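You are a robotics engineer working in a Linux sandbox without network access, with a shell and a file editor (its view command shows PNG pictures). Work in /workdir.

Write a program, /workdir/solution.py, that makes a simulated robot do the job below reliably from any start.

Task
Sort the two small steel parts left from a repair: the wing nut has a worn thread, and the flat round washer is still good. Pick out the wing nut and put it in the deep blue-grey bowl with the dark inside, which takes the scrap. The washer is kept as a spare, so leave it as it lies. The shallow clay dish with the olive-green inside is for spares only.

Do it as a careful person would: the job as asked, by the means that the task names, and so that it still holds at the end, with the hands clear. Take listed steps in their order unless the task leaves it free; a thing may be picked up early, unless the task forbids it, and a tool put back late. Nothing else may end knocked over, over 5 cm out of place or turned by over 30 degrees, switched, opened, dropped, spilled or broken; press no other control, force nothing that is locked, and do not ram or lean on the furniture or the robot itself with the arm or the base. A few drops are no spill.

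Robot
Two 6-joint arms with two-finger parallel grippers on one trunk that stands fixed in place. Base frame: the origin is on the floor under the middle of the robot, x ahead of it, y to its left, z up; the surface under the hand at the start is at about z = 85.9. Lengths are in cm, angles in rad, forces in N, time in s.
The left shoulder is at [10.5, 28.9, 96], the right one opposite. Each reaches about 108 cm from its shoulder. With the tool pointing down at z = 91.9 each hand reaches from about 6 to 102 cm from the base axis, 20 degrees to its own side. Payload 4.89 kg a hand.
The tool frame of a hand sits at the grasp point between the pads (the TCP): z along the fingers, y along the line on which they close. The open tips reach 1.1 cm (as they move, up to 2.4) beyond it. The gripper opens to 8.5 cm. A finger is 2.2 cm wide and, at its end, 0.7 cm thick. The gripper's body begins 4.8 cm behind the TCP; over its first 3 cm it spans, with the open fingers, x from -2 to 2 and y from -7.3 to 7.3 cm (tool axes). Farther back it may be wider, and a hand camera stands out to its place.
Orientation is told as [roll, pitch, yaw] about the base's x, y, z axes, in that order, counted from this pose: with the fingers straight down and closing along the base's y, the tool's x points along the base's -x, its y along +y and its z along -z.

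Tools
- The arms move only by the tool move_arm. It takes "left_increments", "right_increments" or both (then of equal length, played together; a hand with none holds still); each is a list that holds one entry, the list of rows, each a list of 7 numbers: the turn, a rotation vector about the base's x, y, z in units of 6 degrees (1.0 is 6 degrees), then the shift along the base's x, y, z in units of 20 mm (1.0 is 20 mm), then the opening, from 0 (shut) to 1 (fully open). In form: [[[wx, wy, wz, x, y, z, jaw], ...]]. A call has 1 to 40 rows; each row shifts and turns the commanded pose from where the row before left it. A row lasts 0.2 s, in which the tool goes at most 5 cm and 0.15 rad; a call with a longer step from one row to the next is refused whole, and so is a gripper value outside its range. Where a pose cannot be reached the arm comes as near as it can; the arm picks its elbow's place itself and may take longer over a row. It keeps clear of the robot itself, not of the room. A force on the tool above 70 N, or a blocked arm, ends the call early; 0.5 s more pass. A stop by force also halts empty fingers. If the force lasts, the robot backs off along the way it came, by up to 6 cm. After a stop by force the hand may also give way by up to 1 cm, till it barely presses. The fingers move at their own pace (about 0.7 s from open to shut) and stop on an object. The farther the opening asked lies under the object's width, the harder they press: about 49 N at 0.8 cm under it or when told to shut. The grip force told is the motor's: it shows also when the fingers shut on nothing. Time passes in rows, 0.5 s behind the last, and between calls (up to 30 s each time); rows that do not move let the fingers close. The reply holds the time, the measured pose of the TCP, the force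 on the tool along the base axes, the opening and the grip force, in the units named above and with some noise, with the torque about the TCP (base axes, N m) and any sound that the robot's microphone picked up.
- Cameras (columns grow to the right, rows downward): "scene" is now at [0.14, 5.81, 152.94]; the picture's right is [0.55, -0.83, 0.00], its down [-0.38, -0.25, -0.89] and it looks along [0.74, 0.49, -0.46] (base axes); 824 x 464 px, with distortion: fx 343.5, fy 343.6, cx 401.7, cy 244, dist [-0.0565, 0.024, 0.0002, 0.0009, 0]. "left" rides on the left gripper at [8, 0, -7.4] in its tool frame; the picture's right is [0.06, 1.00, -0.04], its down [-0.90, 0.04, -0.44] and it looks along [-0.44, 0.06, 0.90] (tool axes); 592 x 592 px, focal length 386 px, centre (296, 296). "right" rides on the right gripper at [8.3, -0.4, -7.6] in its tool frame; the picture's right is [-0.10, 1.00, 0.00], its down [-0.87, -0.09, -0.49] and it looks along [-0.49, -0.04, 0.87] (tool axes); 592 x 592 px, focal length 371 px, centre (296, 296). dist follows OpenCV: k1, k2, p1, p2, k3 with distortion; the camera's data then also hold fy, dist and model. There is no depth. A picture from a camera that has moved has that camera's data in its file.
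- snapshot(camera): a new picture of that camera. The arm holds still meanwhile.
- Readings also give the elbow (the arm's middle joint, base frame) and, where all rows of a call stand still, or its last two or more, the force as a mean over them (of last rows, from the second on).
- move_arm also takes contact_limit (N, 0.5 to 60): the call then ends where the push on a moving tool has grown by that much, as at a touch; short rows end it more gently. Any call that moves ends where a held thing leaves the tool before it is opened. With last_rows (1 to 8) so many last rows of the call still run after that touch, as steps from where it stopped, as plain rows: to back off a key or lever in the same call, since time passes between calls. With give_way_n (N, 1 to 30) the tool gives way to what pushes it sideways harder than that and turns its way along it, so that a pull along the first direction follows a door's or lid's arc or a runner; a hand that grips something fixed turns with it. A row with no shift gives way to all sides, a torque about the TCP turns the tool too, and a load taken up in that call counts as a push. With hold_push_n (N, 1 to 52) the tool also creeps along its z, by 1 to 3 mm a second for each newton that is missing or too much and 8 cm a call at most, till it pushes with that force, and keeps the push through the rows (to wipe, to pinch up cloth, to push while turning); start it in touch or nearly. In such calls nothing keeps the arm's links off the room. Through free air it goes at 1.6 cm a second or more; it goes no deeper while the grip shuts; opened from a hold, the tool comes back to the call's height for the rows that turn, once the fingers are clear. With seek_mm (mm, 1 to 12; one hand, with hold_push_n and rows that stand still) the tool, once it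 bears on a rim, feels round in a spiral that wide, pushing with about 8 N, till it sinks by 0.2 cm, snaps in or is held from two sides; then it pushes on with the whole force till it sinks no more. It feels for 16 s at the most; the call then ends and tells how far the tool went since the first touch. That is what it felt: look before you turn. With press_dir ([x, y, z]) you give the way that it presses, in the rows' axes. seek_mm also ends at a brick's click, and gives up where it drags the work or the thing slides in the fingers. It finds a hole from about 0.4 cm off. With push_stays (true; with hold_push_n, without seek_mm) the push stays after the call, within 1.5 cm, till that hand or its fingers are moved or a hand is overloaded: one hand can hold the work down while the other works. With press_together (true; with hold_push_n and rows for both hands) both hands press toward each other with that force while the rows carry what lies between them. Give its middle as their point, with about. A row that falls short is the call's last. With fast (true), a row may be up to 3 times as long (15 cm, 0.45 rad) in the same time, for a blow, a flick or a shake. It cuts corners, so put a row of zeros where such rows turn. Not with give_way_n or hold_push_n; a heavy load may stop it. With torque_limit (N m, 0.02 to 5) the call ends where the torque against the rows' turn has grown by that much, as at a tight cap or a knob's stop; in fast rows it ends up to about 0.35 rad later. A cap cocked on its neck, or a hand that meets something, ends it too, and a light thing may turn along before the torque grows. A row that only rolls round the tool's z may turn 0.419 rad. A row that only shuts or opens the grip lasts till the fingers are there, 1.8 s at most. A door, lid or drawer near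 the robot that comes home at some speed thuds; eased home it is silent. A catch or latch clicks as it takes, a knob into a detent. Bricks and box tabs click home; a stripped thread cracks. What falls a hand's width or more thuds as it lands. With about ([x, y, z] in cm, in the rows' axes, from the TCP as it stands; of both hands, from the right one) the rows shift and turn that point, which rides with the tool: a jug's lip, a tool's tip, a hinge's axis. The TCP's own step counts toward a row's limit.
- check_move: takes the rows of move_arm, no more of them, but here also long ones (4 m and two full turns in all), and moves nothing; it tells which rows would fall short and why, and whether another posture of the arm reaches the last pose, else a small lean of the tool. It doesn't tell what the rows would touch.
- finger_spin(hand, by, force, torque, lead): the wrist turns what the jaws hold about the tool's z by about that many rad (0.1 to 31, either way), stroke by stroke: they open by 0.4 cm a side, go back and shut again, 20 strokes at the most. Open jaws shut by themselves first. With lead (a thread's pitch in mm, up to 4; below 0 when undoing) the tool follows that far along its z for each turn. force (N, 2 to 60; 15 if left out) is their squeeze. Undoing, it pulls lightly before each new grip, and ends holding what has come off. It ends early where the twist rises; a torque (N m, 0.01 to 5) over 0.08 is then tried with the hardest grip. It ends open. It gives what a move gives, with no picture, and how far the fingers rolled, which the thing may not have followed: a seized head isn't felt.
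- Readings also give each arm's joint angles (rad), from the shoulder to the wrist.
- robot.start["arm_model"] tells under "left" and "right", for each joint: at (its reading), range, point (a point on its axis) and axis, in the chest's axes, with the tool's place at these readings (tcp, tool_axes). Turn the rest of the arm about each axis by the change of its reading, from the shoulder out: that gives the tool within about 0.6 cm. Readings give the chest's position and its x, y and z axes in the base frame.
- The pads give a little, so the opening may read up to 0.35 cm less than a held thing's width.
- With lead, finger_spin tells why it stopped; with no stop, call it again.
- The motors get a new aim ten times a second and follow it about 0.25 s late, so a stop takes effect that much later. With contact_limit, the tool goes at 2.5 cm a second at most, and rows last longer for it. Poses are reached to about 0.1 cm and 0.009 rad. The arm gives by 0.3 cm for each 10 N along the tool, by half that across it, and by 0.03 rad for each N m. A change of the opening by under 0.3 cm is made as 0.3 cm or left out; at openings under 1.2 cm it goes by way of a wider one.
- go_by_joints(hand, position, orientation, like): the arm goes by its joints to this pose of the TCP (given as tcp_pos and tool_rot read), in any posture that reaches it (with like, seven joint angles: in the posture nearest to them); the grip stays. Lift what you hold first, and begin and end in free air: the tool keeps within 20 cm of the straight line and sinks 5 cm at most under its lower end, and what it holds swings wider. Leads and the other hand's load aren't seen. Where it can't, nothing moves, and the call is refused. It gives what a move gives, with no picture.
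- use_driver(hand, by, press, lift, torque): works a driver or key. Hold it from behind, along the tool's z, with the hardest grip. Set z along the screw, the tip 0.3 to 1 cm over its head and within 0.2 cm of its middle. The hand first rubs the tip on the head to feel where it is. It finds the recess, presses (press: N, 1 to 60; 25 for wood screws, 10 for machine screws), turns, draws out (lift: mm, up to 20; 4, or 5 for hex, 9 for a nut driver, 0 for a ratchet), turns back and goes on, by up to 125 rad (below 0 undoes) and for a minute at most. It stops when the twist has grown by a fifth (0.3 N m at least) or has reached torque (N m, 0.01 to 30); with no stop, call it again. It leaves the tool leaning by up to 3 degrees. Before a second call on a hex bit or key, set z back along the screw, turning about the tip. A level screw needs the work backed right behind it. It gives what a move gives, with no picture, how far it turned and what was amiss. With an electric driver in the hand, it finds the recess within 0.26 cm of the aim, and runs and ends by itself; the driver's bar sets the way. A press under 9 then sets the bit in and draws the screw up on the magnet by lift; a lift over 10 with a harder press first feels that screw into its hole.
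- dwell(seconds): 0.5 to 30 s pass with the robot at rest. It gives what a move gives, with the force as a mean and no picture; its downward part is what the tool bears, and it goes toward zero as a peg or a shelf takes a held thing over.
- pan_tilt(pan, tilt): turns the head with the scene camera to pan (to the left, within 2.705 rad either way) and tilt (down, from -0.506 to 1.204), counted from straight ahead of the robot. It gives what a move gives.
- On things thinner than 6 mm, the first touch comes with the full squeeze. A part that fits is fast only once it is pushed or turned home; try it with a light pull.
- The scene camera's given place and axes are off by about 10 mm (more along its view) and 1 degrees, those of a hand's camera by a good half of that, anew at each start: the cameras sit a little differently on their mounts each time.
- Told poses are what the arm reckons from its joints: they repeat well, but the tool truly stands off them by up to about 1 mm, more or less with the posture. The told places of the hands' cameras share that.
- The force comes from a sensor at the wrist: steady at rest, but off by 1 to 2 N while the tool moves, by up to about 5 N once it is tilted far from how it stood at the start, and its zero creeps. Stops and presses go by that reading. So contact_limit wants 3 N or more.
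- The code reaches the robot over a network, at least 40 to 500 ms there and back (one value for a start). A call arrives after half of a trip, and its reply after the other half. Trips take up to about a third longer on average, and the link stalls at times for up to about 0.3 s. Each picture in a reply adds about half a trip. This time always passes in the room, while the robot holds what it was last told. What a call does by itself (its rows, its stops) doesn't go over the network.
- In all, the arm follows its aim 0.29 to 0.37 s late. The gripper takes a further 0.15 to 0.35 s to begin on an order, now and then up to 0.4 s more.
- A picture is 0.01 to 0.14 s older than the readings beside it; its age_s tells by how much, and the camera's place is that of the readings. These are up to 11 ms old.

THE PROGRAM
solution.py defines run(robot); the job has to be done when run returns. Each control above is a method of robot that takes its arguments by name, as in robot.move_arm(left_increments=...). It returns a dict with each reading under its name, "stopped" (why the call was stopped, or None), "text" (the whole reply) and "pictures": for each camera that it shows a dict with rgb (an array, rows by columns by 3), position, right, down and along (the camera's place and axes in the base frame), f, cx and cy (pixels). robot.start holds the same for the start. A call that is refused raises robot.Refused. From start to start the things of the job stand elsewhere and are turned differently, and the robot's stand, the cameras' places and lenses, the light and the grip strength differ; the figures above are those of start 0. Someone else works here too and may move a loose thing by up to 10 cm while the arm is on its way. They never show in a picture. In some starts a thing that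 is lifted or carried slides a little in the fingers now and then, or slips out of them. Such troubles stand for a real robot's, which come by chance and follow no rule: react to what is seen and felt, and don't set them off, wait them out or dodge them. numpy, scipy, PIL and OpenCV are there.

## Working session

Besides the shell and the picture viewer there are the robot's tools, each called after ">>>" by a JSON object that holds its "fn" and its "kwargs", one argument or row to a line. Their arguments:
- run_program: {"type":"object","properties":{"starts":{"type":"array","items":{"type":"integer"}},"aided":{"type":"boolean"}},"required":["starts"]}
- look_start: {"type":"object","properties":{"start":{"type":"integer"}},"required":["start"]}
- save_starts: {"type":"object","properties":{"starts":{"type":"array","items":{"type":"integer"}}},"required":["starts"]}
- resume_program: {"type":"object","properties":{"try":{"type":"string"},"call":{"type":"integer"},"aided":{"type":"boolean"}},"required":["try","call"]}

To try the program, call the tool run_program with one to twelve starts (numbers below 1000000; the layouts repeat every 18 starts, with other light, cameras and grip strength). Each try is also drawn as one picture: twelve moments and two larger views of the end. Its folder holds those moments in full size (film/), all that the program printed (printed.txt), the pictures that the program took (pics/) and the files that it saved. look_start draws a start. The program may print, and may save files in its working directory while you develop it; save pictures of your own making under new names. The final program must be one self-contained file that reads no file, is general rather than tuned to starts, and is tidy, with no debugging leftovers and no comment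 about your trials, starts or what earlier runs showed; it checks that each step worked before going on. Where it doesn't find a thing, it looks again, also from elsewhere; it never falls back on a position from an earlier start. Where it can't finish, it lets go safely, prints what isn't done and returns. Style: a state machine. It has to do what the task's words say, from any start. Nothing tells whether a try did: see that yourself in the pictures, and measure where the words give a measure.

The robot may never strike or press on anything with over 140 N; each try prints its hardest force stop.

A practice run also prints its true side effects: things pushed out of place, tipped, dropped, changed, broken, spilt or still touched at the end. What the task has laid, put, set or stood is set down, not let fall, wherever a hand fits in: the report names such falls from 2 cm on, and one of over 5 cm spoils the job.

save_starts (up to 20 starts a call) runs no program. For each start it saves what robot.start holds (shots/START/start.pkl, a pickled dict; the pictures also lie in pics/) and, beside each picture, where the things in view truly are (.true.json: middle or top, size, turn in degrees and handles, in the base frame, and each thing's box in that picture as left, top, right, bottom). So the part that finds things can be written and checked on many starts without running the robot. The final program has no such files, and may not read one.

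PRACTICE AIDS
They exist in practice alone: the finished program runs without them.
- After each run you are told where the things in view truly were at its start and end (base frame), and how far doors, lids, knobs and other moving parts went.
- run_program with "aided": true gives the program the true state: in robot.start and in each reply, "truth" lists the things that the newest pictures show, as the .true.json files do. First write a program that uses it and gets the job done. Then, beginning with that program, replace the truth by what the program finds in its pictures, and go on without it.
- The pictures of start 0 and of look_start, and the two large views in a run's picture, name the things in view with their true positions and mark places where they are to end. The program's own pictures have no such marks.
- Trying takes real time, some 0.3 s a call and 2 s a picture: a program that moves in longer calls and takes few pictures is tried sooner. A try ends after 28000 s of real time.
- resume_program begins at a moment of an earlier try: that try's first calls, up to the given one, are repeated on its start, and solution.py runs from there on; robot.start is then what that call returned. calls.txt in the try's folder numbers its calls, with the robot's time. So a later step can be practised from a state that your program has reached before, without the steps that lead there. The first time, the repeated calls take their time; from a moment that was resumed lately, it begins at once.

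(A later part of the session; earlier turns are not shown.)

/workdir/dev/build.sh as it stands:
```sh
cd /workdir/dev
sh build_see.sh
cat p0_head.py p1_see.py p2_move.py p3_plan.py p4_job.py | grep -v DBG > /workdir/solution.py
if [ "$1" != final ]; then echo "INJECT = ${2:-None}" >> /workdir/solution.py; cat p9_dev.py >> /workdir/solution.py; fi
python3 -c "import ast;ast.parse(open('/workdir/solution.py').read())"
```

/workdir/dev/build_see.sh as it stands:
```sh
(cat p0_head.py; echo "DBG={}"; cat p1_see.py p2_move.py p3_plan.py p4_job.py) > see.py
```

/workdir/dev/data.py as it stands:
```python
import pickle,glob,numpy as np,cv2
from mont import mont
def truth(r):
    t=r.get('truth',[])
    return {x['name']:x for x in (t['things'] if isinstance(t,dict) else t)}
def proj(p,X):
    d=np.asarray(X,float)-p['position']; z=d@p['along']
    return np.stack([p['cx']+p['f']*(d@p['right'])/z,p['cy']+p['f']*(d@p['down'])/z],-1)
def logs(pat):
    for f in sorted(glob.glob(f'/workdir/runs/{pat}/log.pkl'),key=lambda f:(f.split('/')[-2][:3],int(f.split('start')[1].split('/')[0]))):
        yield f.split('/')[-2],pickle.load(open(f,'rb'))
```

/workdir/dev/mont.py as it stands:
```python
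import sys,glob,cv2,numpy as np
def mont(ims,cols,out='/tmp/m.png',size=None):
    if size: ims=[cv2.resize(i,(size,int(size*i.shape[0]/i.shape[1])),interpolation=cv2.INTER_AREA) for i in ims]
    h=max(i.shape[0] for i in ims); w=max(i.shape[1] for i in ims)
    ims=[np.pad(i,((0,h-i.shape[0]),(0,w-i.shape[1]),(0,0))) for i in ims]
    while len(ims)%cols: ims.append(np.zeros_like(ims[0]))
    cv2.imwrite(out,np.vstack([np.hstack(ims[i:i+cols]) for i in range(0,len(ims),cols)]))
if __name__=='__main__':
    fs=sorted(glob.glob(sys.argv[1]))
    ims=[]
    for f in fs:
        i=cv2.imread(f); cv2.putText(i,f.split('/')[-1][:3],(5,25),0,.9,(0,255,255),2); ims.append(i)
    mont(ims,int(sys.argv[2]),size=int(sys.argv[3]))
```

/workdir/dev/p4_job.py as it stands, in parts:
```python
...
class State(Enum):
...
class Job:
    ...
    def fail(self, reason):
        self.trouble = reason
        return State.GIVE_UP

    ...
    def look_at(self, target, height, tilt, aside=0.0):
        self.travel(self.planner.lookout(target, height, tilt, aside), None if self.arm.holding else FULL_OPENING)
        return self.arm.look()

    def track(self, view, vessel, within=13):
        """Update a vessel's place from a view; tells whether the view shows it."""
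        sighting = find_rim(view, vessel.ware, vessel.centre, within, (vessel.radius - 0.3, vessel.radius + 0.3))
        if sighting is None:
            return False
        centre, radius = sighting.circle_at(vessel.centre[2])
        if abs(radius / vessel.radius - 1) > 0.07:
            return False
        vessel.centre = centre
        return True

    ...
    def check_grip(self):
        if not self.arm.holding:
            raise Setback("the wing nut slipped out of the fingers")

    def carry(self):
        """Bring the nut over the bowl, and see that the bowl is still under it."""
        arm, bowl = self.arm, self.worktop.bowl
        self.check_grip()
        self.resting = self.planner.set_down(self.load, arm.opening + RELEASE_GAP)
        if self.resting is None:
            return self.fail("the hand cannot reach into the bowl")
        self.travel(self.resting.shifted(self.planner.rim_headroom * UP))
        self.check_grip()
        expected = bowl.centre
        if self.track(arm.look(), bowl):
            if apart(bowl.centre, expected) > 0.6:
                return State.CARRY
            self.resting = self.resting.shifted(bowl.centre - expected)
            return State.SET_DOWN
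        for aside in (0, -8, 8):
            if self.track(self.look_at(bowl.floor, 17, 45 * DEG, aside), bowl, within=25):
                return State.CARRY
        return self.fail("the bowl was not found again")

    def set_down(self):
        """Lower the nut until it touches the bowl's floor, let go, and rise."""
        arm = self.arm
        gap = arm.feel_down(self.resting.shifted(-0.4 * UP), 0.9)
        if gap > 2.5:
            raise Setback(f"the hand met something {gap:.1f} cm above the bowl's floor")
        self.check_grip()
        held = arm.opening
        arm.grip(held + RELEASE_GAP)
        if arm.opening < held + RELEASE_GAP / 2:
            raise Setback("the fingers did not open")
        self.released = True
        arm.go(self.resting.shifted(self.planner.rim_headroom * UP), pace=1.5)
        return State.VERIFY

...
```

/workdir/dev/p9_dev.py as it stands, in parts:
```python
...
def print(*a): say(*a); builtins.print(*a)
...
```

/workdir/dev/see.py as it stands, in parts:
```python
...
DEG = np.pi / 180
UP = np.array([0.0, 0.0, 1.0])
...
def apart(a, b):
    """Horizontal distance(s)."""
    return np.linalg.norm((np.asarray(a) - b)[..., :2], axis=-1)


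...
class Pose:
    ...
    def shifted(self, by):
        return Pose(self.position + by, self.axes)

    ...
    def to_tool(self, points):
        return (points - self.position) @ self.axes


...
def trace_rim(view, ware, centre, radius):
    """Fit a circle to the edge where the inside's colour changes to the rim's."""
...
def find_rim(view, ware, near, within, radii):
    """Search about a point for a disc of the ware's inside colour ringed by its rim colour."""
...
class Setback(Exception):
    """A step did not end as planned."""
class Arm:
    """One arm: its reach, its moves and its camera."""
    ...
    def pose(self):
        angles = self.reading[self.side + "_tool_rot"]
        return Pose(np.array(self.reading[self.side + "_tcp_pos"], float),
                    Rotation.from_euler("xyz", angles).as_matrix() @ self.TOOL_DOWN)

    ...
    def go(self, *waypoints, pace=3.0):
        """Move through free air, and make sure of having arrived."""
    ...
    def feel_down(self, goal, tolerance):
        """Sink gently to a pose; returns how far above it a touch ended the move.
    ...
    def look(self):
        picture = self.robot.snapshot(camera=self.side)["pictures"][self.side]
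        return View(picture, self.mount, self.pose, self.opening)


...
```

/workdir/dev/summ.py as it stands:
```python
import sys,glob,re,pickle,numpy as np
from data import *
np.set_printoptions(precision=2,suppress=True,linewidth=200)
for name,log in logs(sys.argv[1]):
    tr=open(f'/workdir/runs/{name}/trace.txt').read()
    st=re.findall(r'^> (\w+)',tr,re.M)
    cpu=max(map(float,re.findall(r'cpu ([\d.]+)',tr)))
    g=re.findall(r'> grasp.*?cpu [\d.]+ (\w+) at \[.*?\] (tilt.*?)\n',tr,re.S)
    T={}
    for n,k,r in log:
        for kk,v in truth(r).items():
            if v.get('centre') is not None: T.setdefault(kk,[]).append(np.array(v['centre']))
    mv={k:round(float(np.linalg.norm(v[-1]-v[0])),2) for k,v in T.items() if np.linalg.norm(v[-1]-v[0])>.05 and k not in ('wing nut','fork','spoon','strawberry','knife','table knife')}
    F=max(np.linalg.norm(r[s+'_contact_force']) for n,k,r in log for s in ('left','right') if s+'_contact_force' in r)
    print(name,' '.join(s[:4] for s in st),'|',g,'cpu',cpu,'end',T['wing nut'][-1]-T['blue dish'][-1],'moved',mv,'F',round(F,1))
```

View /tmp/m.png

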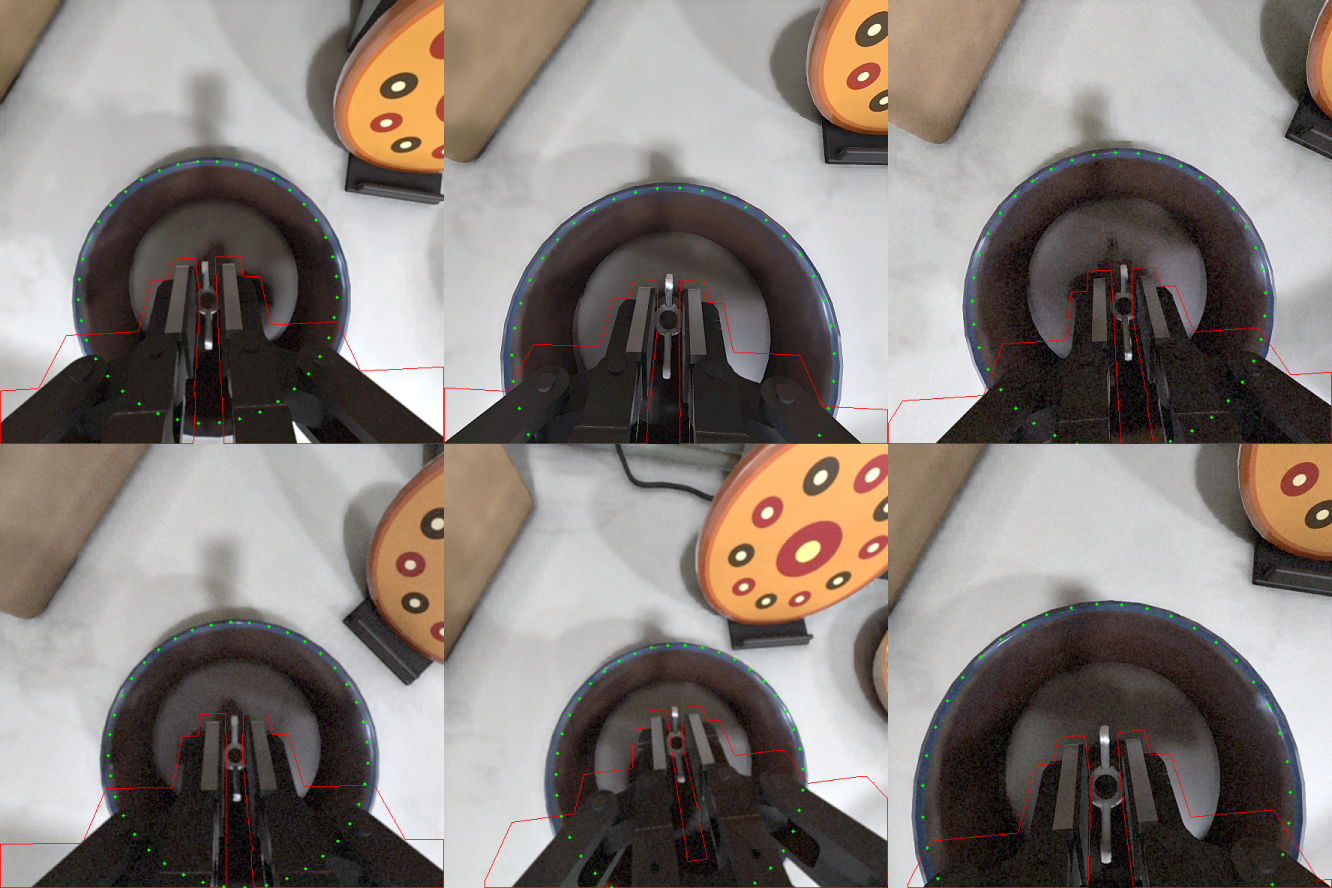

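```bash
cd /workdir/dev; cat > t_creep.py <<'E'
import sys
from replay import *
for name,log in logs(sys.argv[1]):
    class R: start=log[0][2]
    arms={s:Arm(R,s) for s in('left','right')}
    rd=R.start; out=[]
    for n,k,r in log[1:]:
        if n=='move_arm':
            rd=r; side='left' if 'left_increments' in k else 'right'
        a=arms[side]; a.reading=rd
        T=truth(r)
        if k['state'] in('grasp','carry','set_down') and n!='move_arm' and 'wing nut' in T:
            t=T['wing nut']; out.append((round(rd['t'],1),a.pose.to_tool(np.array(t['centre'])),t.get('tilt'),round(a.pose.tilt/DEG),a.opening,rd[side+'_finger_force']))
    print(name)
    for o in out[::max(1,len(out)//14)]+out[-3:]: print('  ',*o)
E
python3 t_creep.py '013_start1[23][37]'
```

```text
013_start127
   64.3 [-0.25 -0.08  1.66] 8 35 1.31 80.0
   94.5 [-0.3  -0.09  1.31] 4 39 1.31 80.2
   125.1 [-0.54 -0.1   0.79] 11 39 1.31 77.3
   155.0 [-0.72 -0.08  0.66] 19 39 1.31 76.5
   184.8 [-0.73 -0.14  0.58] 19 39 1.31 76.1
   214.5 [-0.83 -0.06  0.51] 24 39 1.31 76.1
   244.4 [-0.98 -0.15  0.27] 33 39 1.31 75.6
   273.9 [-1.16 -0.07 -0.04] 46 39 1.31 75.3
   304.0 [-1.27 -0.04 -0.11] 53 39 1.31 74.4
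   334.1 [-1.45 -0.08 -0.3 ] 65 39 1.28 73.7
   363.9 [-1.66 -0.13 -0.55] 79 39 1.28 72.5
   393.5 [-1.72 -0.09 -0.67] 89 39 1.28 71.9
   423.5 [-1.97 -0.08 -0.72] 103 39 1.28 71.4
   452.6 [-1.97 -0.11 -0.87] 113 39 1.28 71.3
   474.6 [-2.08 -0.09 -0.9 ] 120 43 1.28 71.3
   477.0 [-2.05 -0.13 -1.01] 119 39 1.31 72.2
   645.9 [-0.71  0.53  2.1 ] 93 27 0.96 50.6
013_start133
   63.4 [-0.5  -0.07  1.8 ] 4 39 1.23 26.7
   65.9 [-0.73 -0.03  1.85] 0 43 1.23 26.9
   68.5 [-0.75 -0.07  1.86] 4 39 1.23 26.2
   71.0 [-0.71 -0.05  1.86] 1 43 1.23 26.3
   73.8 [-0.69 -0.08  1.9 ] 4 39 1.23 26.6
   76.3 [-0.74 -0.01  1.81] 1 43 1.23 26.7
   79.1 [-0.68 -0.01  1.89] 7 39 1.23 26.7
   73.8 [-0.69 -0.08  1.9 ] 4 39 1.23 26.6
   76.3 [-0.74 -0.01  1.81] 1 43 1.23 26.7
   79.1 [-0.68 -0.01  1.89] 7 39 1.23 26.7
013_start137
   81.3 [-0.53  0.03  1.65] 1 36 1.47 62.2
   81.3 [-0.53  0.03  1.65] 1 36 1.47 62.2
```

```bash
cd /workdir/dev; n=$(grep -n 'held thing' ../runs/013_start127/trace.txt | head -1 | cut -d: -f1); tail -n +$n ../runs/013_start127/trace.txt | cut -c1-200
```

```text
   stopped: stopped in row 8 (right hand): the held thing left the tool; the commanded pose is now the measured one
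   cpu 0.3 right at [ 70.98  19.47 115.13] tilt 43 head 20 w=0.00
CARRY: stopped in row 8 (right hand): the held thing left the tool; the commanded pose is now the measured one
> recover t=479.4
   cpu 0.0 right at [ 70.99  19.46 115.16] tilt 43 head 20 w=2.00
> search t=482.5
   cpu 0.0 right at [ 70.99  19.46 115.16] tilt 43 head 20 w=2.00
> inspect t=482.5
   pic 177
     rim bowl 0.85
     rim dish None
     match side [76.39 18.44 98.24] yaw 87 span 3.66 s=0.25
     match side [77.8  22.32 98.24] yaw 147 span 3.66 s=0.16
     match side [77.27 19.59 98.24] yaw 240 span 4.01 s=0.20
   pic 178
     rim bowl 0.83
     rim dish None
     match base [74.14 21.1  98.24] yaw 100 span 3.66 s=0.12
     match wing [74.37 26.64 98.24] yaw 38 span 3.43 s=0.11
     match side [77.29 19.55 98.24] yaw 240 span 4.01 s=0.11
   pic 179
     rim bowl 0.91
     rim dish None
     match base [74.09 21.23 98.24] yaw 105 span 3.55 s=0.11
     match tips [74.68 25.49 98.24] yaw 34 span 4.01 s=0.10
     match tips [81.91 17.2  98.24] yaw 240 span 3.55 s=0.12
   cpu 19.5 right at [ 77.29  17.78 109.27] tilt 27 head 15 w=8.50
   TRUE [([50.1, -15.3, 98.2], -136.0, 113)]
   dish [ 96.46  -5.67 100.95] r6.84 bowl [ 79.56  22.47 103.68] r8.00 washer [99.46 -3.46 98.25] nut base [94.49 -7.07 98.25] yaw 171 span 3.66 s=0.59
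> search t=499.2
   cpu 0.0 right at [ 77.29  17.78 109.27] tilt 27 head 15 w=8.50
> scan t=499.2
   pic 180
     rim bowl None
     rim dish None
     match tips [71.15 11.71 97.6 ] yaw 308 span 3.43 s=0.12
     match side [70.9  25.45 97.6 ] yaw 60 span 3.90 s=0.16
     match tips [58.54 14.99 97.6 ] yaw 74 span 3.55 s=0.15
     match tips [61.25 15.51 97.6 ] yaw 334 span 3.55 s=0.15
     match tips [61.37 16.2  97.6 ] yaw 333 span 3.43 s=0.20
   cpu 6.1 right at [ 59.32   7.15 112.59] tilt 31 head 15 w=8.50
   TRUE [([50.1, -15.3, 98.2], -136.0, 113)]
> search t=512.2
   cpu 0.0 right at [ 59.32   7.15 112.59] tilt 31 head 15 w=8.50
> scan t=512.2
   pic 181
     rim bowl 0.6
     rim dish 0.51
     match base [88.95 -5.2  97.6 ] yaw 99 span 3.78 s=0.12
     match tips [89.68 -1.83 97.6 ] yaw 188 span 4.25 s=0.13
     match base [82.81  3.05 97.6 ] yaw 87 span 3.43 s=0.17
     match base [88.26 -5.88 97.6 ] yaw 114 span 4.01 s=0.10
     match base [100.89   8.57  97.6 ] yaw 162 span 3.43 s=0.13
   cpu 6.1 right at [ 75.18   7.61 112.56] tilt 31 head 11 w=8.50
   TRUE [([50.1, -15.3, 98.2], -136.0, 113)]
> search t=520.6
   cpu 0.0 right at [ 75.18   7.61 112.56] tilt 31 head 11 w=8.50
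> inspect t=520.6
   pic 182
     rim bowl None
     rim dish 0.96
     match side [92.17 -8.01 98.25] yaw 154 span 3.55 s=0.12
     match base [ 96.06 -10.76  98.25] yaw 10 span 3.78 s=0.10
     match tips [95.75  1.15 98.25] yaw 224 span 3.43 s=0.13
   pic 183
     rim bowl None
     rim dish 0.89
     match tips [100.48 -10.53  98.25] yaw 120 span 3.43 s=0.16
     match side [91.95 -7.64 98.25] yaw 142 span 3.90 s=0.07
     match wing [96.43  1.36 98.25] yaw 338 span 3.66 s=0.07
   pic 184
     rim bowl None
     rim dish 0.88
     match tips [100.51 -10.54  98.25] yaw 118 span 3.43 s=0.13
     match base [96.72  0.1  98.25] yaw 2 span 3.55 s=0.07
     match side [99.11 -1.37 98.25] yaw 300 span 3.90 s=0.06
   cpu 20.0 right at [ 93.45  -9.62 107.21] tilt 23 head -0 w=8.50
   TRUE [([50.1, -15.3, 98.2], -136.0, 113)]
   dish [ 96.47  -5.72 100.95] r6.84 bowl [ 79.64  22.5  103.68] r8.00 washer [99.47 -3.43 98.25] nut base [94.49 -7.07 98.25] yaw 171 span 3.66 s=0.59
> search t=543.1
   cpu 0.0 right at [ 93.45  -9.62 107.21] tilt 23 head -0 w=8.50
> scan t=543.1
   pic 185
     rim bowl None
     rim dish None
     match wing [ 52.03 -14.61  97.6 ] yaw 159 span 3.43 s=0.34
     match tips [88.64 -5.21 97.6 ] yaw 82 span 3.90 s=0.10
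     match base [73.99 -0.01 97.6 ] yaw 165 span 3.78 s=0.07
     match base [ 80.66 -16.98  97.6 ] yaw 4 span 3.66 s=0.13
     match side [ 68.55 -19.17  97.6 ] yaw 350 span 4.25 s=0.10
   cpu 6.0 right at [ 61.54 -13.67 113.25] tilt 31 head 0 w=8.50
   TRUE [([50.1, -15.3, 98.2], -136.0, 113)]
> search t=556.9
   cpu 0.0 right at [ 61.54 -13.67 113.25] tilt 31 head 0 w=8.50
> inspect t=556.9
   pic 186
     rim bowl None
     rim dish None
     match tips [ 49.8  -14.94  97.6 ] yaw 44 span 3.90 s=0.54
     match side [ 51.95 -14.62  97.6 ] yaw 292 span 3.43 s=0.27
   cpu 2.4 right at [ 48.68 -14.84 108.59] tilt 27 head 5 w=8.50
   TRUE [([50.1, -15.3, 98.2], -136.0, 113)]
   dish [ 96.47  -5.72 100.95] r6.84 bowl [ 79.64  22.5  103.68] r8.00 washer [99.47 -3.43 98.25] nut tips [ 49.8  -14.94  97.6 ] yaw 44 span 3.90 s=0.54
> approach t=565.0
   pic 187
     match tips [ 49.78 -14.87  97.6 ] yaw 42 span 4.01 s=0.46
   cpu 1.5 right at [ 49.13 -15.37 103.34] tilt 35 head 45 w=3.36
   plan [ 49.42 -15.52 100.29] 3.32 crowd 0.0
> grasp t=581.4
   stopped: stopped in row 16 (right hand): the force on the tool changed by as much as was asked; the commanded pose now lies on the row's line, as far along as the tool got
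   stopped: stopped in row 4 (right hand): the held thing left the tool; the commanded pose is now the measured one
   cpu 0.0 right at [ 49.39 -15.58 103.31] tilt 35 head 45 w=0.00
GRASP: stopped in row 4 (right hand): the held thing left the tool; the commanded pose is now the measured one
> recover t=598.0
   cpu 0.0 right at [ 49.34 -15.58 107.71] tilt 34 head 45 w=2.00
> search t=602.9
   cpu 0.0 right at [ 49.34 -15.58 107.71] tilt 34 head 45 w=2.00
> scan t=602.9
   pic 188
     rim bowl None
     rim dish None
     match tips [ 51.1  -15.74  97.6 ] yaw 52 span 3.78 s=0.56
     match side [ 51.68 -15.56  97.6 ] yaw 46 span 3.90 s=0.43
     match side [ 60.56 -11.9   97.6 ] yaw 93 span 3.43 s=0.21
     match side [ 51.26 -15.85  97.6 ] yaw 58 span 3.55 s=0.41
     match wing [ 69.36 -20.3   97.6 ] yaw 270 span 4.25 s=0.13
   cpu 6.0 right at [ 62.08 -15.82 113.23] tilt 31 head 25 w=8.50
   TRUE [([51.4, -16.1, 98.2], -130.0, 113)]
> search t=607.5
   cpu 0.0 right at [ 62.08 -15.82 113.23] tilt 31 head 25 w=8.50
> inspect t=607.5
   pic 189
     rim bowl None
     rim dish None
     match tips [ 51.18 -15.79  97.6 ] yaw 51 span 3.90 s=0.53
     match tips [ 51.16 -15.81  97.6 ] yaw 52 span 3.90 s=0.53
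   cpu 2.6 right at [ 47.98 -17.14 108.61] tilt 27 head 25 w=8.50
   TRUE [([51.4, -16.1, 98.2], -130.0, 113)]
   dish [ 96.47  -5.72 100.95] r6.84 bowl [ 79.64  22.5  103.68] r8.00 washer [99.47 -3.43 98.25] nut tips [ 51.16 -15.81  97.6 ] yaw 52 span 3.90 s=0.53
> approach t=615.7
   pic 190
     match tips [ 51.09 -15.76  97.6 ] yaw 50 span 3.90 s=0.50
   cpu 1.8 right at [ 50.85 -16.35 103.53] tilt 31 head 50 w=3.36
   plan [ 50.89 -16.34 100.32] 3.38 crowd 0.0
> grasp t=622.7
   stopped: stopped in row 16 (right hand): the force on the tool changed by as much as was asked; the commanded pose now lies on the row's line, as far along as the tool got
   cpu 0.0 right at [ 50.9  -16.33 103.36] tilt 31 head 50 w=0.96
> carry t=639.2
   pic 191
     rim bowl 0.68
   cpu 0.3 right at [ 78.3   21.56 108.39] tilt 27 head 45 w=0.96
> set_down t=645.9
   stopped: stopped in row 31 (right hand): the force on the tool changed by as much as was asked; the commanded pose now lies on the row's line, as far along as the tool got
   cpu 0.0 right at [ 78.15  21.59 108.36] tilt 27 head 45 w=2.43
> verify t=656.7
   cpu 0.0 right at [ 78.15  21.59 108.36] tilt 27 head 45 w=2.43
> inspect t=656.7
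   pic 192
     rim bowl 0.87
     rim dish None
     match tips [78.57 21.52 98.24] yaw 50 span 3.90 s=0.51
     match tips [76.08 19.1  98.24] yaw 190 span 4.01 s=0.29
     match tips [78.59 21.57 98.24] yaw 46 span 3.90 s=0.46
   cpu 3.8 right at [ 77.29  20.22 109.16] tilt 27 head 46 w=8.50
   TRUE [([78.8, 21.2, 98.9], -130.0, 113)]
   dish [ 96.47  -5.72 100.95] r6.84 bowl [ 79.52  22.6  103.68] r8.00 washer [99.47 -3.43 98.25] nut tips [78.57 21.52 98.24] yaw 50 span 3.90 s=0.51
> finish t=660.2
The wing nut is in the bowl.
   pic 193
     rim dish 0.98
   cpu 0.3 right at [ 51.91   0.07 125.83] tilt 55 head 8 w=8.50
```

```bash
cd /workdir/dev; cat > t_force.py <<'E'
import sys
from data import *
for pat in sys.argv[1:]:
  for name,log in logs(pat):
    out=[]
    for n,k,r in log[1:]:
        if n=='move_arm' and k.get('state') in('grasp','carry','set_down'):
            side='left' if 'left_increments' in k else 'right'
            f=r[side+'_finger_force']
            if f>5: out.append(f"{k['state'][0]}{r['t']:.0f}:{k[side+'_increments'][0][-1][-1]*8.5:.1f}/{r[side+'_grip_width']:.2f}/{f:.0f}")
    print(name,' '.join(out[:7]))
E
python3 t_force.py '013_*' '009_*' '008_*'
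```

```text
013_start126 g39:0.8/1.13/25 g41:0.0/1.13/50 g42:0.0/1.13/51 c47:0.0/1.13/50 s54:0.0/1.13/50
013_start127 g56:0.7/1.31/79 g58:0.0/1.31/80 g59:0.0/1.31/80 c64:0.0/1.31/80 c67:0.0/1.31/80 c69:0.0/1.31/80 c72:0.0/1.31/80
013_start130 g72:0.6/1.28/23 g74:0.0/1.28/23 g75:0.0/1.28/22 c81:0.0/1.28/23 s88:0.0/1.28/23
013_start131 g39:0.8/1.08/17 g41:0.0/1.08/33 g43:0.0/1.08/32 c49:0.0/1.08/33 s55:0.0/1.08/32
013_start133 g55:0.5/1.23/27 g57:0.0/1.23/27 g58:0.0/1.23/27 c63:0.0/1.23/27 c66:0.0/1.23/27 c68:0.0/1.23/26 c71:0.0/1.23/26
013_start137 g73:0.7/1.51/62 g74:0.0/1.51/62 g76:0.0/1.51/63 c81:0.0/1.47/62 s89:0.0/1.45/63
013_start140 g44:0.7/1.40/68 g45:0.0/1.40/68 g47:0.0/1.40/69 c54:0.0/1.40/69 s61:0.0/1.40/69
009_start110 g37:0.0/1.18/21 g38:0.0/1.18/21 c43:0.0/1.18/21 s49:0.0/1.18/21
009_start111 g51:0.0/1.40/96 g53:0.0/1.40/96 c58:0.0/1.40/95 s65:0.0/1.40/96
009_start113 g37:0.0/1.22/78 g39:0.0/1.22/69 c44:0.0/1.12/78 s50:0.0/1.12/78
009_start114 g35:0.0/1.20/20 g37:0.0/1.20/20 c38:0.0/0.00/15
009_start115 g54:0.0/1.24/67 g56:0.0/1.24/66 c61:0.0/1.24/66 s68:0.0/1.24/67
009_start117 g37:0.0/1.25/89 g38:0.0/1.25/90 c43:0.0/1.25/90 s50:0.0/1.25/90
009_start118 g40:0.0/1.33/91 g42:0.0/1.33/91 c47:0.0/1.33/91 s54:0.0/1.33/90
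009_start120 g40:0.0/1.23/87 g42:0.0/1.23/88 c47:0.0/1.23/87 s54:0.0/1.23/87
009_start121 g37:0.0/1.16/93 g39:0.0/1.16/92 c44:0.0/1.16/93 s51:0.0/1.16/93
009_start122 g36:0.0/1.48/84 g37:0.0/1.44/84 c44:0.0/1.44/85 s50:0.0/1.44/85
009_start123 g38:0.0/1.16/58 g40:0.0/1.16/59 c45:0.0/1.16/58 s51:0.0/1.16/58
009_start125 g35:0.0/1.23/48 g37:0.0/1.23/49 c42:0.0/1.19/49 s48:0.0/1.19/49
008_start1 g56:0.0/1.37/40 g58:0.0/1.37/40 c63:0.0/1.37/40 s71:0.0/1.37/40
008_start4 g67:0.0/1.35/32 g68:0.0/1.35/33 c74:0.0/1.29/32 s82:0.0/1.29/32
008_start5 g41:0.0/1.19/93 g42:0.0/1.19/92 c48:0.0/1.15/93 s54:0.0/1.15/93
008_start8 g50:0.0/1.15/23 g51:0.0/1.15/23 c56:0.0/1.15/23 s63:0.0/1.15/23
008_start11 g61:0.0/1.41/55 g63:0.0/1.41/55 c68:0.0/1.41/55 s76:0.0/1.41/55
008_start16 g38:0.0/1.33/51 g40:0.0/1.33/52 c45:0.0/1.33/52 s52:0.0/1.33/52
```

```bash
cd /workdir/dev; python3 - <<'E'
s=open('p4_job.py').read()
s=s.replace("""        sighting = find_rim(view, vessel.ware, vessel.centre, within, (vessel.radius - 0.3, vessel.radius + 0.3))
        if sighting is None:""","""        sighting = (find_rim(view, vessel.ware, vessel.centre, within, (vessel.radius - 0.3, vessel.radius + 0.3))
                    or trace_rim(view, vessel.ware, vessel.centre, vessel.radius))
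        if sighting is None:""")
old=s[s.index("        if self.track(arm.look(), bowl):"):s.index("        if gap > 2.5:")]
s=s.replace(old,'''        if not self.track(arm.look(), bowl):
            views = (self.look_at(bowl.floor, 17, 45 * DEG, aside) for aside in (0, -8, 8))
            if not any(self.track(view, bowl, within=25) for view in views):
                return self.fail("the bowl was not found again")
        self.resting = self.resting.shifted(bowl.centre - expected)
        return State.SET_DOWN if apart(bowl.centre, expected) < 1.2 else State.CARRY

    def set_down(self):
        """Lower the nut until it touches the bowl's floor, let go, and rise."""
        arm, over_rim = self.arm, self.resting.shifted(self.planner.rim_headroom * UP)
        arm.go(over_rim, self.resting.shifted(1.8 * UP), pace=1.5)
        gap = arm.feel_down(self.resting.shifted(-0.4 * UP), 0.9)
''')
s=s.replace("""        gap = arm.feel_down(self.resting.shifted(-0.4 * UP), 0.9)
        if gap > 2.5:
            raise Setback(f"the hand met something {gap:.1f} cm above the bowl's floor")
""","""        arm.feel_down(self.resting.shifted(-0.6 * UP), 1.1)
""")
s=s.replace("        arm.go(self.resting.shifted(self.planner.rim_headroom * UP), pace=1.5)\n","        arm.go(over_rim, pace=1.5)\n")
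open('p4_job.py','w').write(s)
E
sed -n '/def carry/,/def verify/p' p4_job.py; grep -A2 '> set_down' ../runs/01[23]*/trace.txt ../runs/009*/trace.txt | grep -c stopped;  grep -c '> set_down' ../runs/01[23]*/trace.txt ../runs/009*/trace.txt | awk -F: '{s+=$2}END{print s}'; sh build.sh dev
```

```text
    def carry(self):
        """Bring the nut over the bowl, and see that the bowl is still under it."""
        arm, bowl = self.arm, self.worktop.bowl
        self.check_grip()
        self.resting = self.planner.set_down(self.load, arm.opening + RELEASE_GAP)
        if self.resting is None:
            return self.fail("the hand cannot reach into the bowl")
        self.travel(self.resting.shifted(self.planner.rim_headroom * UP))
        self.check_grip()
        expected = bowl.centre
        if not self.track(arm.look(), bowl):
            views = (self.look_at(bowl.floor, 17, 45 * DEG, aside) for aside in (0, -8, 8))
            if not any(self.track(view, bowl, within=25) for view in views):
                return self.fail("the bowl was not found again")
        self.resting = self.resting.shifted(bowl.centre - expected)
        return State.SET_DOWN if apart(bowl.centre, expected) < 1.2 else State.CARRY

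    def set_down(self):
        """Lower the nut until it touches the bowl's floor, let go, and rise."""
        arm, over_rim = self.arm, self.resting.shifted(self.planner.rim_headroom * UP)
        arm.go(over_rim, self.resting.shifted(1.8 * UP), pace=1.5)
        arm.feel_down(self.resting.shifted(-0.6 * UP), 1.1)
        self.check_grip()
        held = arm.opening
        arm.grip(held + RELEASE_GAP)
        if arm.opening < held + RELEASE_GAP / 2:
            raise Setback("the fingers did not open")
        self.released = True
        arm.go(over_rim, pace=1.5)
        return State.VERIFY

    def verify(self):
21
21
```

>>> {"fn": "run_program", "kwargs": {
  "starts": [127,133,128,129,132,134,135,136],
  "aided": true
}}

```text
start 127: the program ran to its end; ended at 88 s after 38 calls; force stops 0; side effects: none; picture: runs/014_start127/film.png
truly, at the start (base frame, cm): wing nut middle [94.5, -6.9, 99.4], turned -8.0 degrees; blue dish middle [79.5, 22.6, 100.8], turned 166.0 degrees
truly, at the end (base frame, cm): wing nut middle [79.4, 22.6, 99.4], turned 15.0 degrees; blue dish middle [79.5, 22.6, 100.8], turned 166.0 degrees; washer middle [99.4, -3.2, 98.5], turned -8.0 degrees; bag of nuts middle [64.4, 48.1, 108.3], turned -41.0 degrees; olive oil bottle middle [27.9, 66.5, 111.0], turned -89.0 degrees; salt bottle middle [43.4, 69.2, 108.0], turned -109.0 degrees; cooking spoon middle [38.2, 77.4, 117.2], turned -154.0 degrees
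truly, parts that move: rice cooker cook button slides from 0 (shut) to 2 (open) mm: -0 at the start, -0 to -0 on the way, -0 at the end; wide drawer cabinet top drawer slides from 0 (shut) to 554 (open) mm: 0 at the start, 0 to 0 on the way, 0 at the end
The wing nut is in the bowl.

start 133: the program ran to its end; ended at 87 s after 38 calls; force stops 0; side effects: none; picture: runs/014_start133/film.png
truly, at the start (base frame, cm): wing nut middle [90.2, -14.8, 95.7], turned -6.0 degrees; blue dish middle [83.9, 10.4, 97.1], turned 1.0 degrees; washer middle [94.9, -11.0, 94.9], turned -6.0 degrees
truly, at the end (base frame, cm): wing nut middle [82.8, 10.1, 95.7], turned 14.0 degrees; blue dish middle [83.9, 10.4, 97.1], turned 1.0 degrees; washer middle [94.9, -11.0, 94.9], turned -6.0 degrees; olive oil bottle middle [34.7, 64.1, 108.0], turned -96.0 degrees; cooking spoon middle [45.9, 73.3, 112.5], turned -162.0 degrees; salt bottle middle [49.9, 64.7, 103.9], turned -116.0 degrees; bag of nuts middle [67.5, 41.8, 104.1], turned -48.0 degrees; slotted spoon middle [40.3, 76.2, 111.8], turned 108.0 degrees
truly, parts that move: rice cooker cook button slides from 0 (shut) to 2 (open) mm: -0 at the start, -0 to -0 on the way, -0 at the end; wide drawer cabinet top drawer slides from 0 (shut) to 537 (open) mm: 0 at the start, 0 to 0 on the way, 0 at the end
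The wing nut is in the bowl.

start 128: the program ran to its end; ended at 73 s after 33 calls; force stops 0; side effects: none; picture: runs/014_start128/film.png
truly, at the start (base frame, cm): wing nut middle [90.5, -3.6, 87.7], turned 8.0 degrees; blue dish middle [78.7, 19.4, 88.8], turned 34.0 degrees; washer middle [93.6, 0.5, 86.9], turned 8.0 degrees; bag of nuts middle [66.2, 46.1, 91.8]
truly, at the end (base frame, cm): blue dish middle [78.7, 19.4, 88.8], turned 34.0 degrees; washer middle [93.6, 0.5, 86.9], turned 8.0 degrees
truly, parts that move: rice cooker cook button slides from 0 (shut) to 1 (open) mm: -0 at the start, -0 to -0 on the way, -0 at the end; wide drawer cabinet top drawer slides from 0 (shut) to 492 (open) mm: 0 at the start, 0 to 0 on the way, 0 at the end
The wing nut is in the bowl.

start 129: the program ran to its end; ended at 82 s after 33 calls; force stops 0; side effects: none; picture: runs/014_start129/film.png
truly, at the start (base frame, cm): wing nut middle [90.7, 2.7, 97.0], turned 8.0 degrees; blue dish middle [75.5, 29.6, 98.2], turned -73.0 degrees; washer middle [94.2, 7.4, 96.1], turned 8.0 degrees; bag of nuts middle [59.7, 52.9, 105.8], turned -38.0 degrees
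truly, at the end (base frame, cm): wing nut middle [75.4, 29.6, 97.0], turned 25.0 degrees; blue dish middle [75.5, 29.6, 98.2], turned -73.0 degrees; washer middle [94.2, 7.4, 96.1], turned 8.0 degrees
truly, parts that move: rice cooker cook button slides from 0 (shut) to 2 (open) mm: -0 at the start, -0 to -0 on the way, -0 at the end; wide drawer cabinet top drawer slides from 0 (shut) to 539 (open) mm: 0 at the start, 0 to 0 on the way, 0 at the end
The wing nut is in the bowl.

start 132: the program ran to its end; ended at 70 s after 33 calls; force stops 0; side effects: none; picture: runs/014_start132/film.png
truly, at the start (base frame, cm): wing nut middle [79.1, 16.4, 88.1], turned 20.0 degrees; blue dish middle [68.5, 37.8, 89.3], turned 4.0 degrees; washer middle [81.4, 21.4, 87.3], turned 20.0 degrees; bag of nuts middle [56.4, 65.4, 93.2]; medium cutting board middle [81.3, 66.8, 100.2], turned -2.0 degrees; small cutting board middle [82.5, 59.2, 96.2], turned -8.0 degrees; rice cooker cook button middle [82.8, -4.0, 89.9], slid to -0.0 (shut 0.0, open 0.1); large cutting board middle [81.2, 73.4, 100.7], turned 1.0 degrees
truly, at the end (base frame, cm): blue dish middle [68.5, 37.8, 89.3], turned 4.0 degrees; washer middle [81.4, 21.4, 87.3], turned 20.0 degrees; strawberry middle [60.5, -39.9, 88.4], turned -159.0 degrees; strawberry middle [59.0, -44.6, 88.4], turned 71.0 degrees; strawberry middle [63.4, -44.9, 88.5], turned 119.0 degrees; berry dish middle [63.7, -42.4, 87.8], turned 1.0 degrees; strawberry middle [65.5, -39.9, 88.5], turned -23.0 degrees; strawberry middle [67.8, -44.3, 88.2], turned 84.0 degrees; clay dish middle [80.0, 18.3, 88.1], turned 20.0 degrees; rice cooker lid middle [91.1, -5.3, 98.3], turned -99.0 degrees;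 slice of bread middle [49.9, -68.6, 88.8]; blender speed dial middle [79.4, -27.6, 94.8], turned to 0.0 degrees (shut 0.0, open 120.0); rice cooker middle [91.0, -5.3, 91.8], turned -99.0 degrees
truly, parts that move: rice cooker cook button slides from 0 (shut) to 1 (open) mm: -0 at the start, -0 to -0 on the way, -0 at the end; blender speed dial turns from 0 (shut) to 120 (open) degrees: 0 at the start, 0 to 0 on the way, 0 at the end; wide drawer cabinet top drawer slides from 0 (shut) to 498 (open) mm: 0 at the start, 0 to 0 on the way, 0 at the end
The wing nut is in the bowl.

start 134: the program ran to its end; ended at 71 s after 33 calls; force stops 0; side effects: none; picture: runs/014_start134/film.png
truly, at the start (base frame, cm): wing nut middle [80.9, 13.8, 89.8], turned 17.0 degrees; blue dish middle [67.4, 41.6, 91.0], turned -62.0 degrees; washer middle [83.5, 18.6, 89.0], turned 17.0 degrees; bag of nuts middle [54.3, 66.2, 97.4], turned -42.0 degrees
truly, at the end (base frame, cm): wing nut middle [67.5, 41.6, 89.8], turned 36.0 degrees; blue dish middle [67.4, 41.6, 91.0], turned -62.0 degrees; washer middle [83.5, 18.7, 89.0], turned 17.0 degrees; strawberry middle [58.2, -40.8, 90.1], turned -160.0 degrees; strawberry middle [56.6, -45.4, 90.1], turned 70.0 degrees; strawberry middle [61.0, -45.9, 90.2], turned 118.0 degrees; strawberry middle [63.2, -40.9, 90.2], turned -24.0 degrees; berry dish middle [61.4, -43.3, 89.5], turned 0.0 degrees; strawberry middle [65.5, -45.4, 89.9], turned 82.0 degrees
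truly, parts that move: rice cooker cook button slides from 0 (shut) to 1 (open) mm: -0 at the start, -0 to -0 on the way, -0 at the end; wide drawer cabinet top drawer slides from 0 (shut) to 506 (open) mm: 0 at the start, 0 to 0 on the way, 0 at the end
The wing nut is in the bowl.

start 135: the program ran to its end; ended at 70 s after 33 calls; force stops 0; side effects: none; picture: runs/014_start135/film.png
truly, at the start (base frame, cm): wing nut middle [96.4, 1.1, 99.7], turned 19.0 degrees; blue dish middle [81.0, 24.3, 101.0], turned 157.0 degrees; washer middle [99.1, 6.7, 98.8], turned 19.0 degrees; bag of nuts middle [63.9, 52.1, 108.7], turned -38.0 degrees
truly, at the end (base frame, cm): wing nut middle [80.9, 24.4, 99.7], turned 28.0 degrees; blue dish middle [81.0, 24.3, 101.0], turned 157.0 degrees; washer middle [99.1, 6.7, 98.8], turned 19.0 degrees
truly, parts that move: rice cooker cook button slides from 0 (shut) to 2 (open) mm: -0 at the start, -0 to -0 on the way, -0 at the end; wide drawer cabinet top drawer slides from 0 (shut) to 557 (open) mm: 0 at the start, 0 to 0 on the way, 0 at the end
The wing nut is in the bowl.

start 136: the program ran to its end; ended at 77 s after 33 calls; force stops 0; side effects: none; picture: runs/014_start136/film.png
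truly, at the start (base frame, cm): wing nut middle [91.4, -4.1, 97.0], turned 19.0 degrees; blue dish middle [84.2, 21.9, 98.3], turned 172.0 degrees; washer middle [94.0, 1.4, 96.1], turned 19.0 degrees
truly, at the end (base frame, cm): blue dish middle [84.2, 21.9, 98.3], turned 172.0 degrees; washer middle [94.0, 1.4, 96.1], turned 19.0 degrees
truly, parts that move: rice cooker cook button slides from 0 (shut) to 2 (open) mm: -0 at the start, -0 to -0 on the way, -0 at the end; wide drawer cabinet top drawer slides from 0 (shut) to 540 (open) mm: 0 at the start, 0 to 0 on the way, 0 at the end
The wing nut is in the bowl.
```

```bash
cd /workdir/dev; python3 - <<'E'
s=open('p4_job.py').read()
s=s.replace("""        arm.feel_down(self.resting.shifted(-0.6 * UP), 1.1)
        self.check_grip()
""","""        arm.feel_down(self.resting.shifted(-1.5 * UP), 2.0)
        self.check_grip()
        if not arm.reading["stopped"]:
            raise Setback("the bowl's floor was not felt")
""")
open('p4_job.py','w').write(s)
E
python3 summ.py '014_*' | cut -c1-250; python3 t_bag.py '01[34]_*' 2>&1 | cut -c1-220 | tail -20; sh build.sh dev "dict(state='carry',times=1,share=(0.2,0.7))"
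```

```text
014_start127 surv chan surv meas insp appr gras carr set_ veri insp fini | [('right', 'tilt 27 head -9 w=1.36')] cpu 3.5 end [-0.1  0.  -1.4] moved {} F 2.5
014_start128 surv meas insp appr gras carr set_ veri insp fini | [('left', 'tilt 43 head 5 w=1.20')] cpu 3.9 end [-0.2  0.  -1.1] moved {} F 5.2
014_start129 surv meas insp appr gras carr set_ veri insp fini | [('left', 'tilt 23 head 10 w=1.40')] cpu 3.9 end [-0.1  0.  -1.2] moved {} F 1.9
014_start132 surv meas insp appr gras carr set_ veri insp fini | [('left', 'tilt 27 head 20 w=1.20')] cpu 4.0 end [ 0.1  0.2 -1.2] moved {} F 2.6
014_start133 surv chan surv meas insp appr gras carr set_ veri insp fini | [('right', 'tilt 31 head -5 w=1.23')] cpu 3.5 end [-1.1 -0.3 -1.4] moved {} F 3.5
014_start134 surv meas insp appr gras carr set_ veri insp fini | [('left', 'tilt 31 head 15 w=1.12')] cpu 3.5 end [ 0.1  0.  -1.2] moved {'washer': 0.1} F 2.1
014_start135 surv meas insp appr gras carr set_ veri insp fini | [('left', 'tilt 39 head 10 w=1.33')] cpu 3.5 end [-0.1  0.1 -1.3] moved {} F 2.4
014_start136 surv meas insp appr gras carr set_ veri insp fini | [('left', 'tilt 31 head 10 w=1.31')] cpu 3.8 end [-0.9 -0.4 -1.3] moved {} F 2.2
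013_start126 [(6.9, 'plate stand', 'grasp', 'l', 27, 10)]
013_start127 []
013_start130 [(3.6, 'painted plat', 'grasp', 'r', 27, 0), (4.9, 'plate stand', 'finis', 'r', 36, 1), (6.4, 'cutlery cadd', 'grasp', 'r', 27, 0)]
013_start131 [(6.2, 'painted plat', 'grasp', 'l', 39, 5), (6.4, 'plate stand', 'finis', 'l', 34, 11)]
013_start133 [(6.1, 'plate stand', 'appro', 'r', 43, -5)]
013_start137 [(4.3, 'painted plat', 'grasp', 'r', 35, -15), (4.6, 'plate stand', 'grasp', 'r', 35, -15), (4.8, 'cutlery cadd', 'grasp', 'r', 35, -15)]
013_start140 [(2.5, 'bag of nuts', 'set_d', 'l', 23, 20), (5.9, 'plate stand', 'finis', 'l', 35, 9), (6.6, 'painted plat', 'grasp', 'l', 23, -5)]
014_start127 []
014_start128 []
014_start129 [(6.0, 'bag of nuts', 'set_d', 'l', 23, 25)]
014_start132 [(6.8, 'plate stand', 'set_d', 'l', 35, 45)]
014_start133 [(6.5, 'plate stand', 'inspe', 'r', 27, -5)]
014_start134 [(6.4, 'rice cooker', 'grasp', 'l', 31, 15)]
014_start135 []
014_start136 [(6.6, 'plate stand', 'set_d', 'l', 27, 25), (6.7, 'bag of nuts', 'set_d', 'l', 27, 25)]
```

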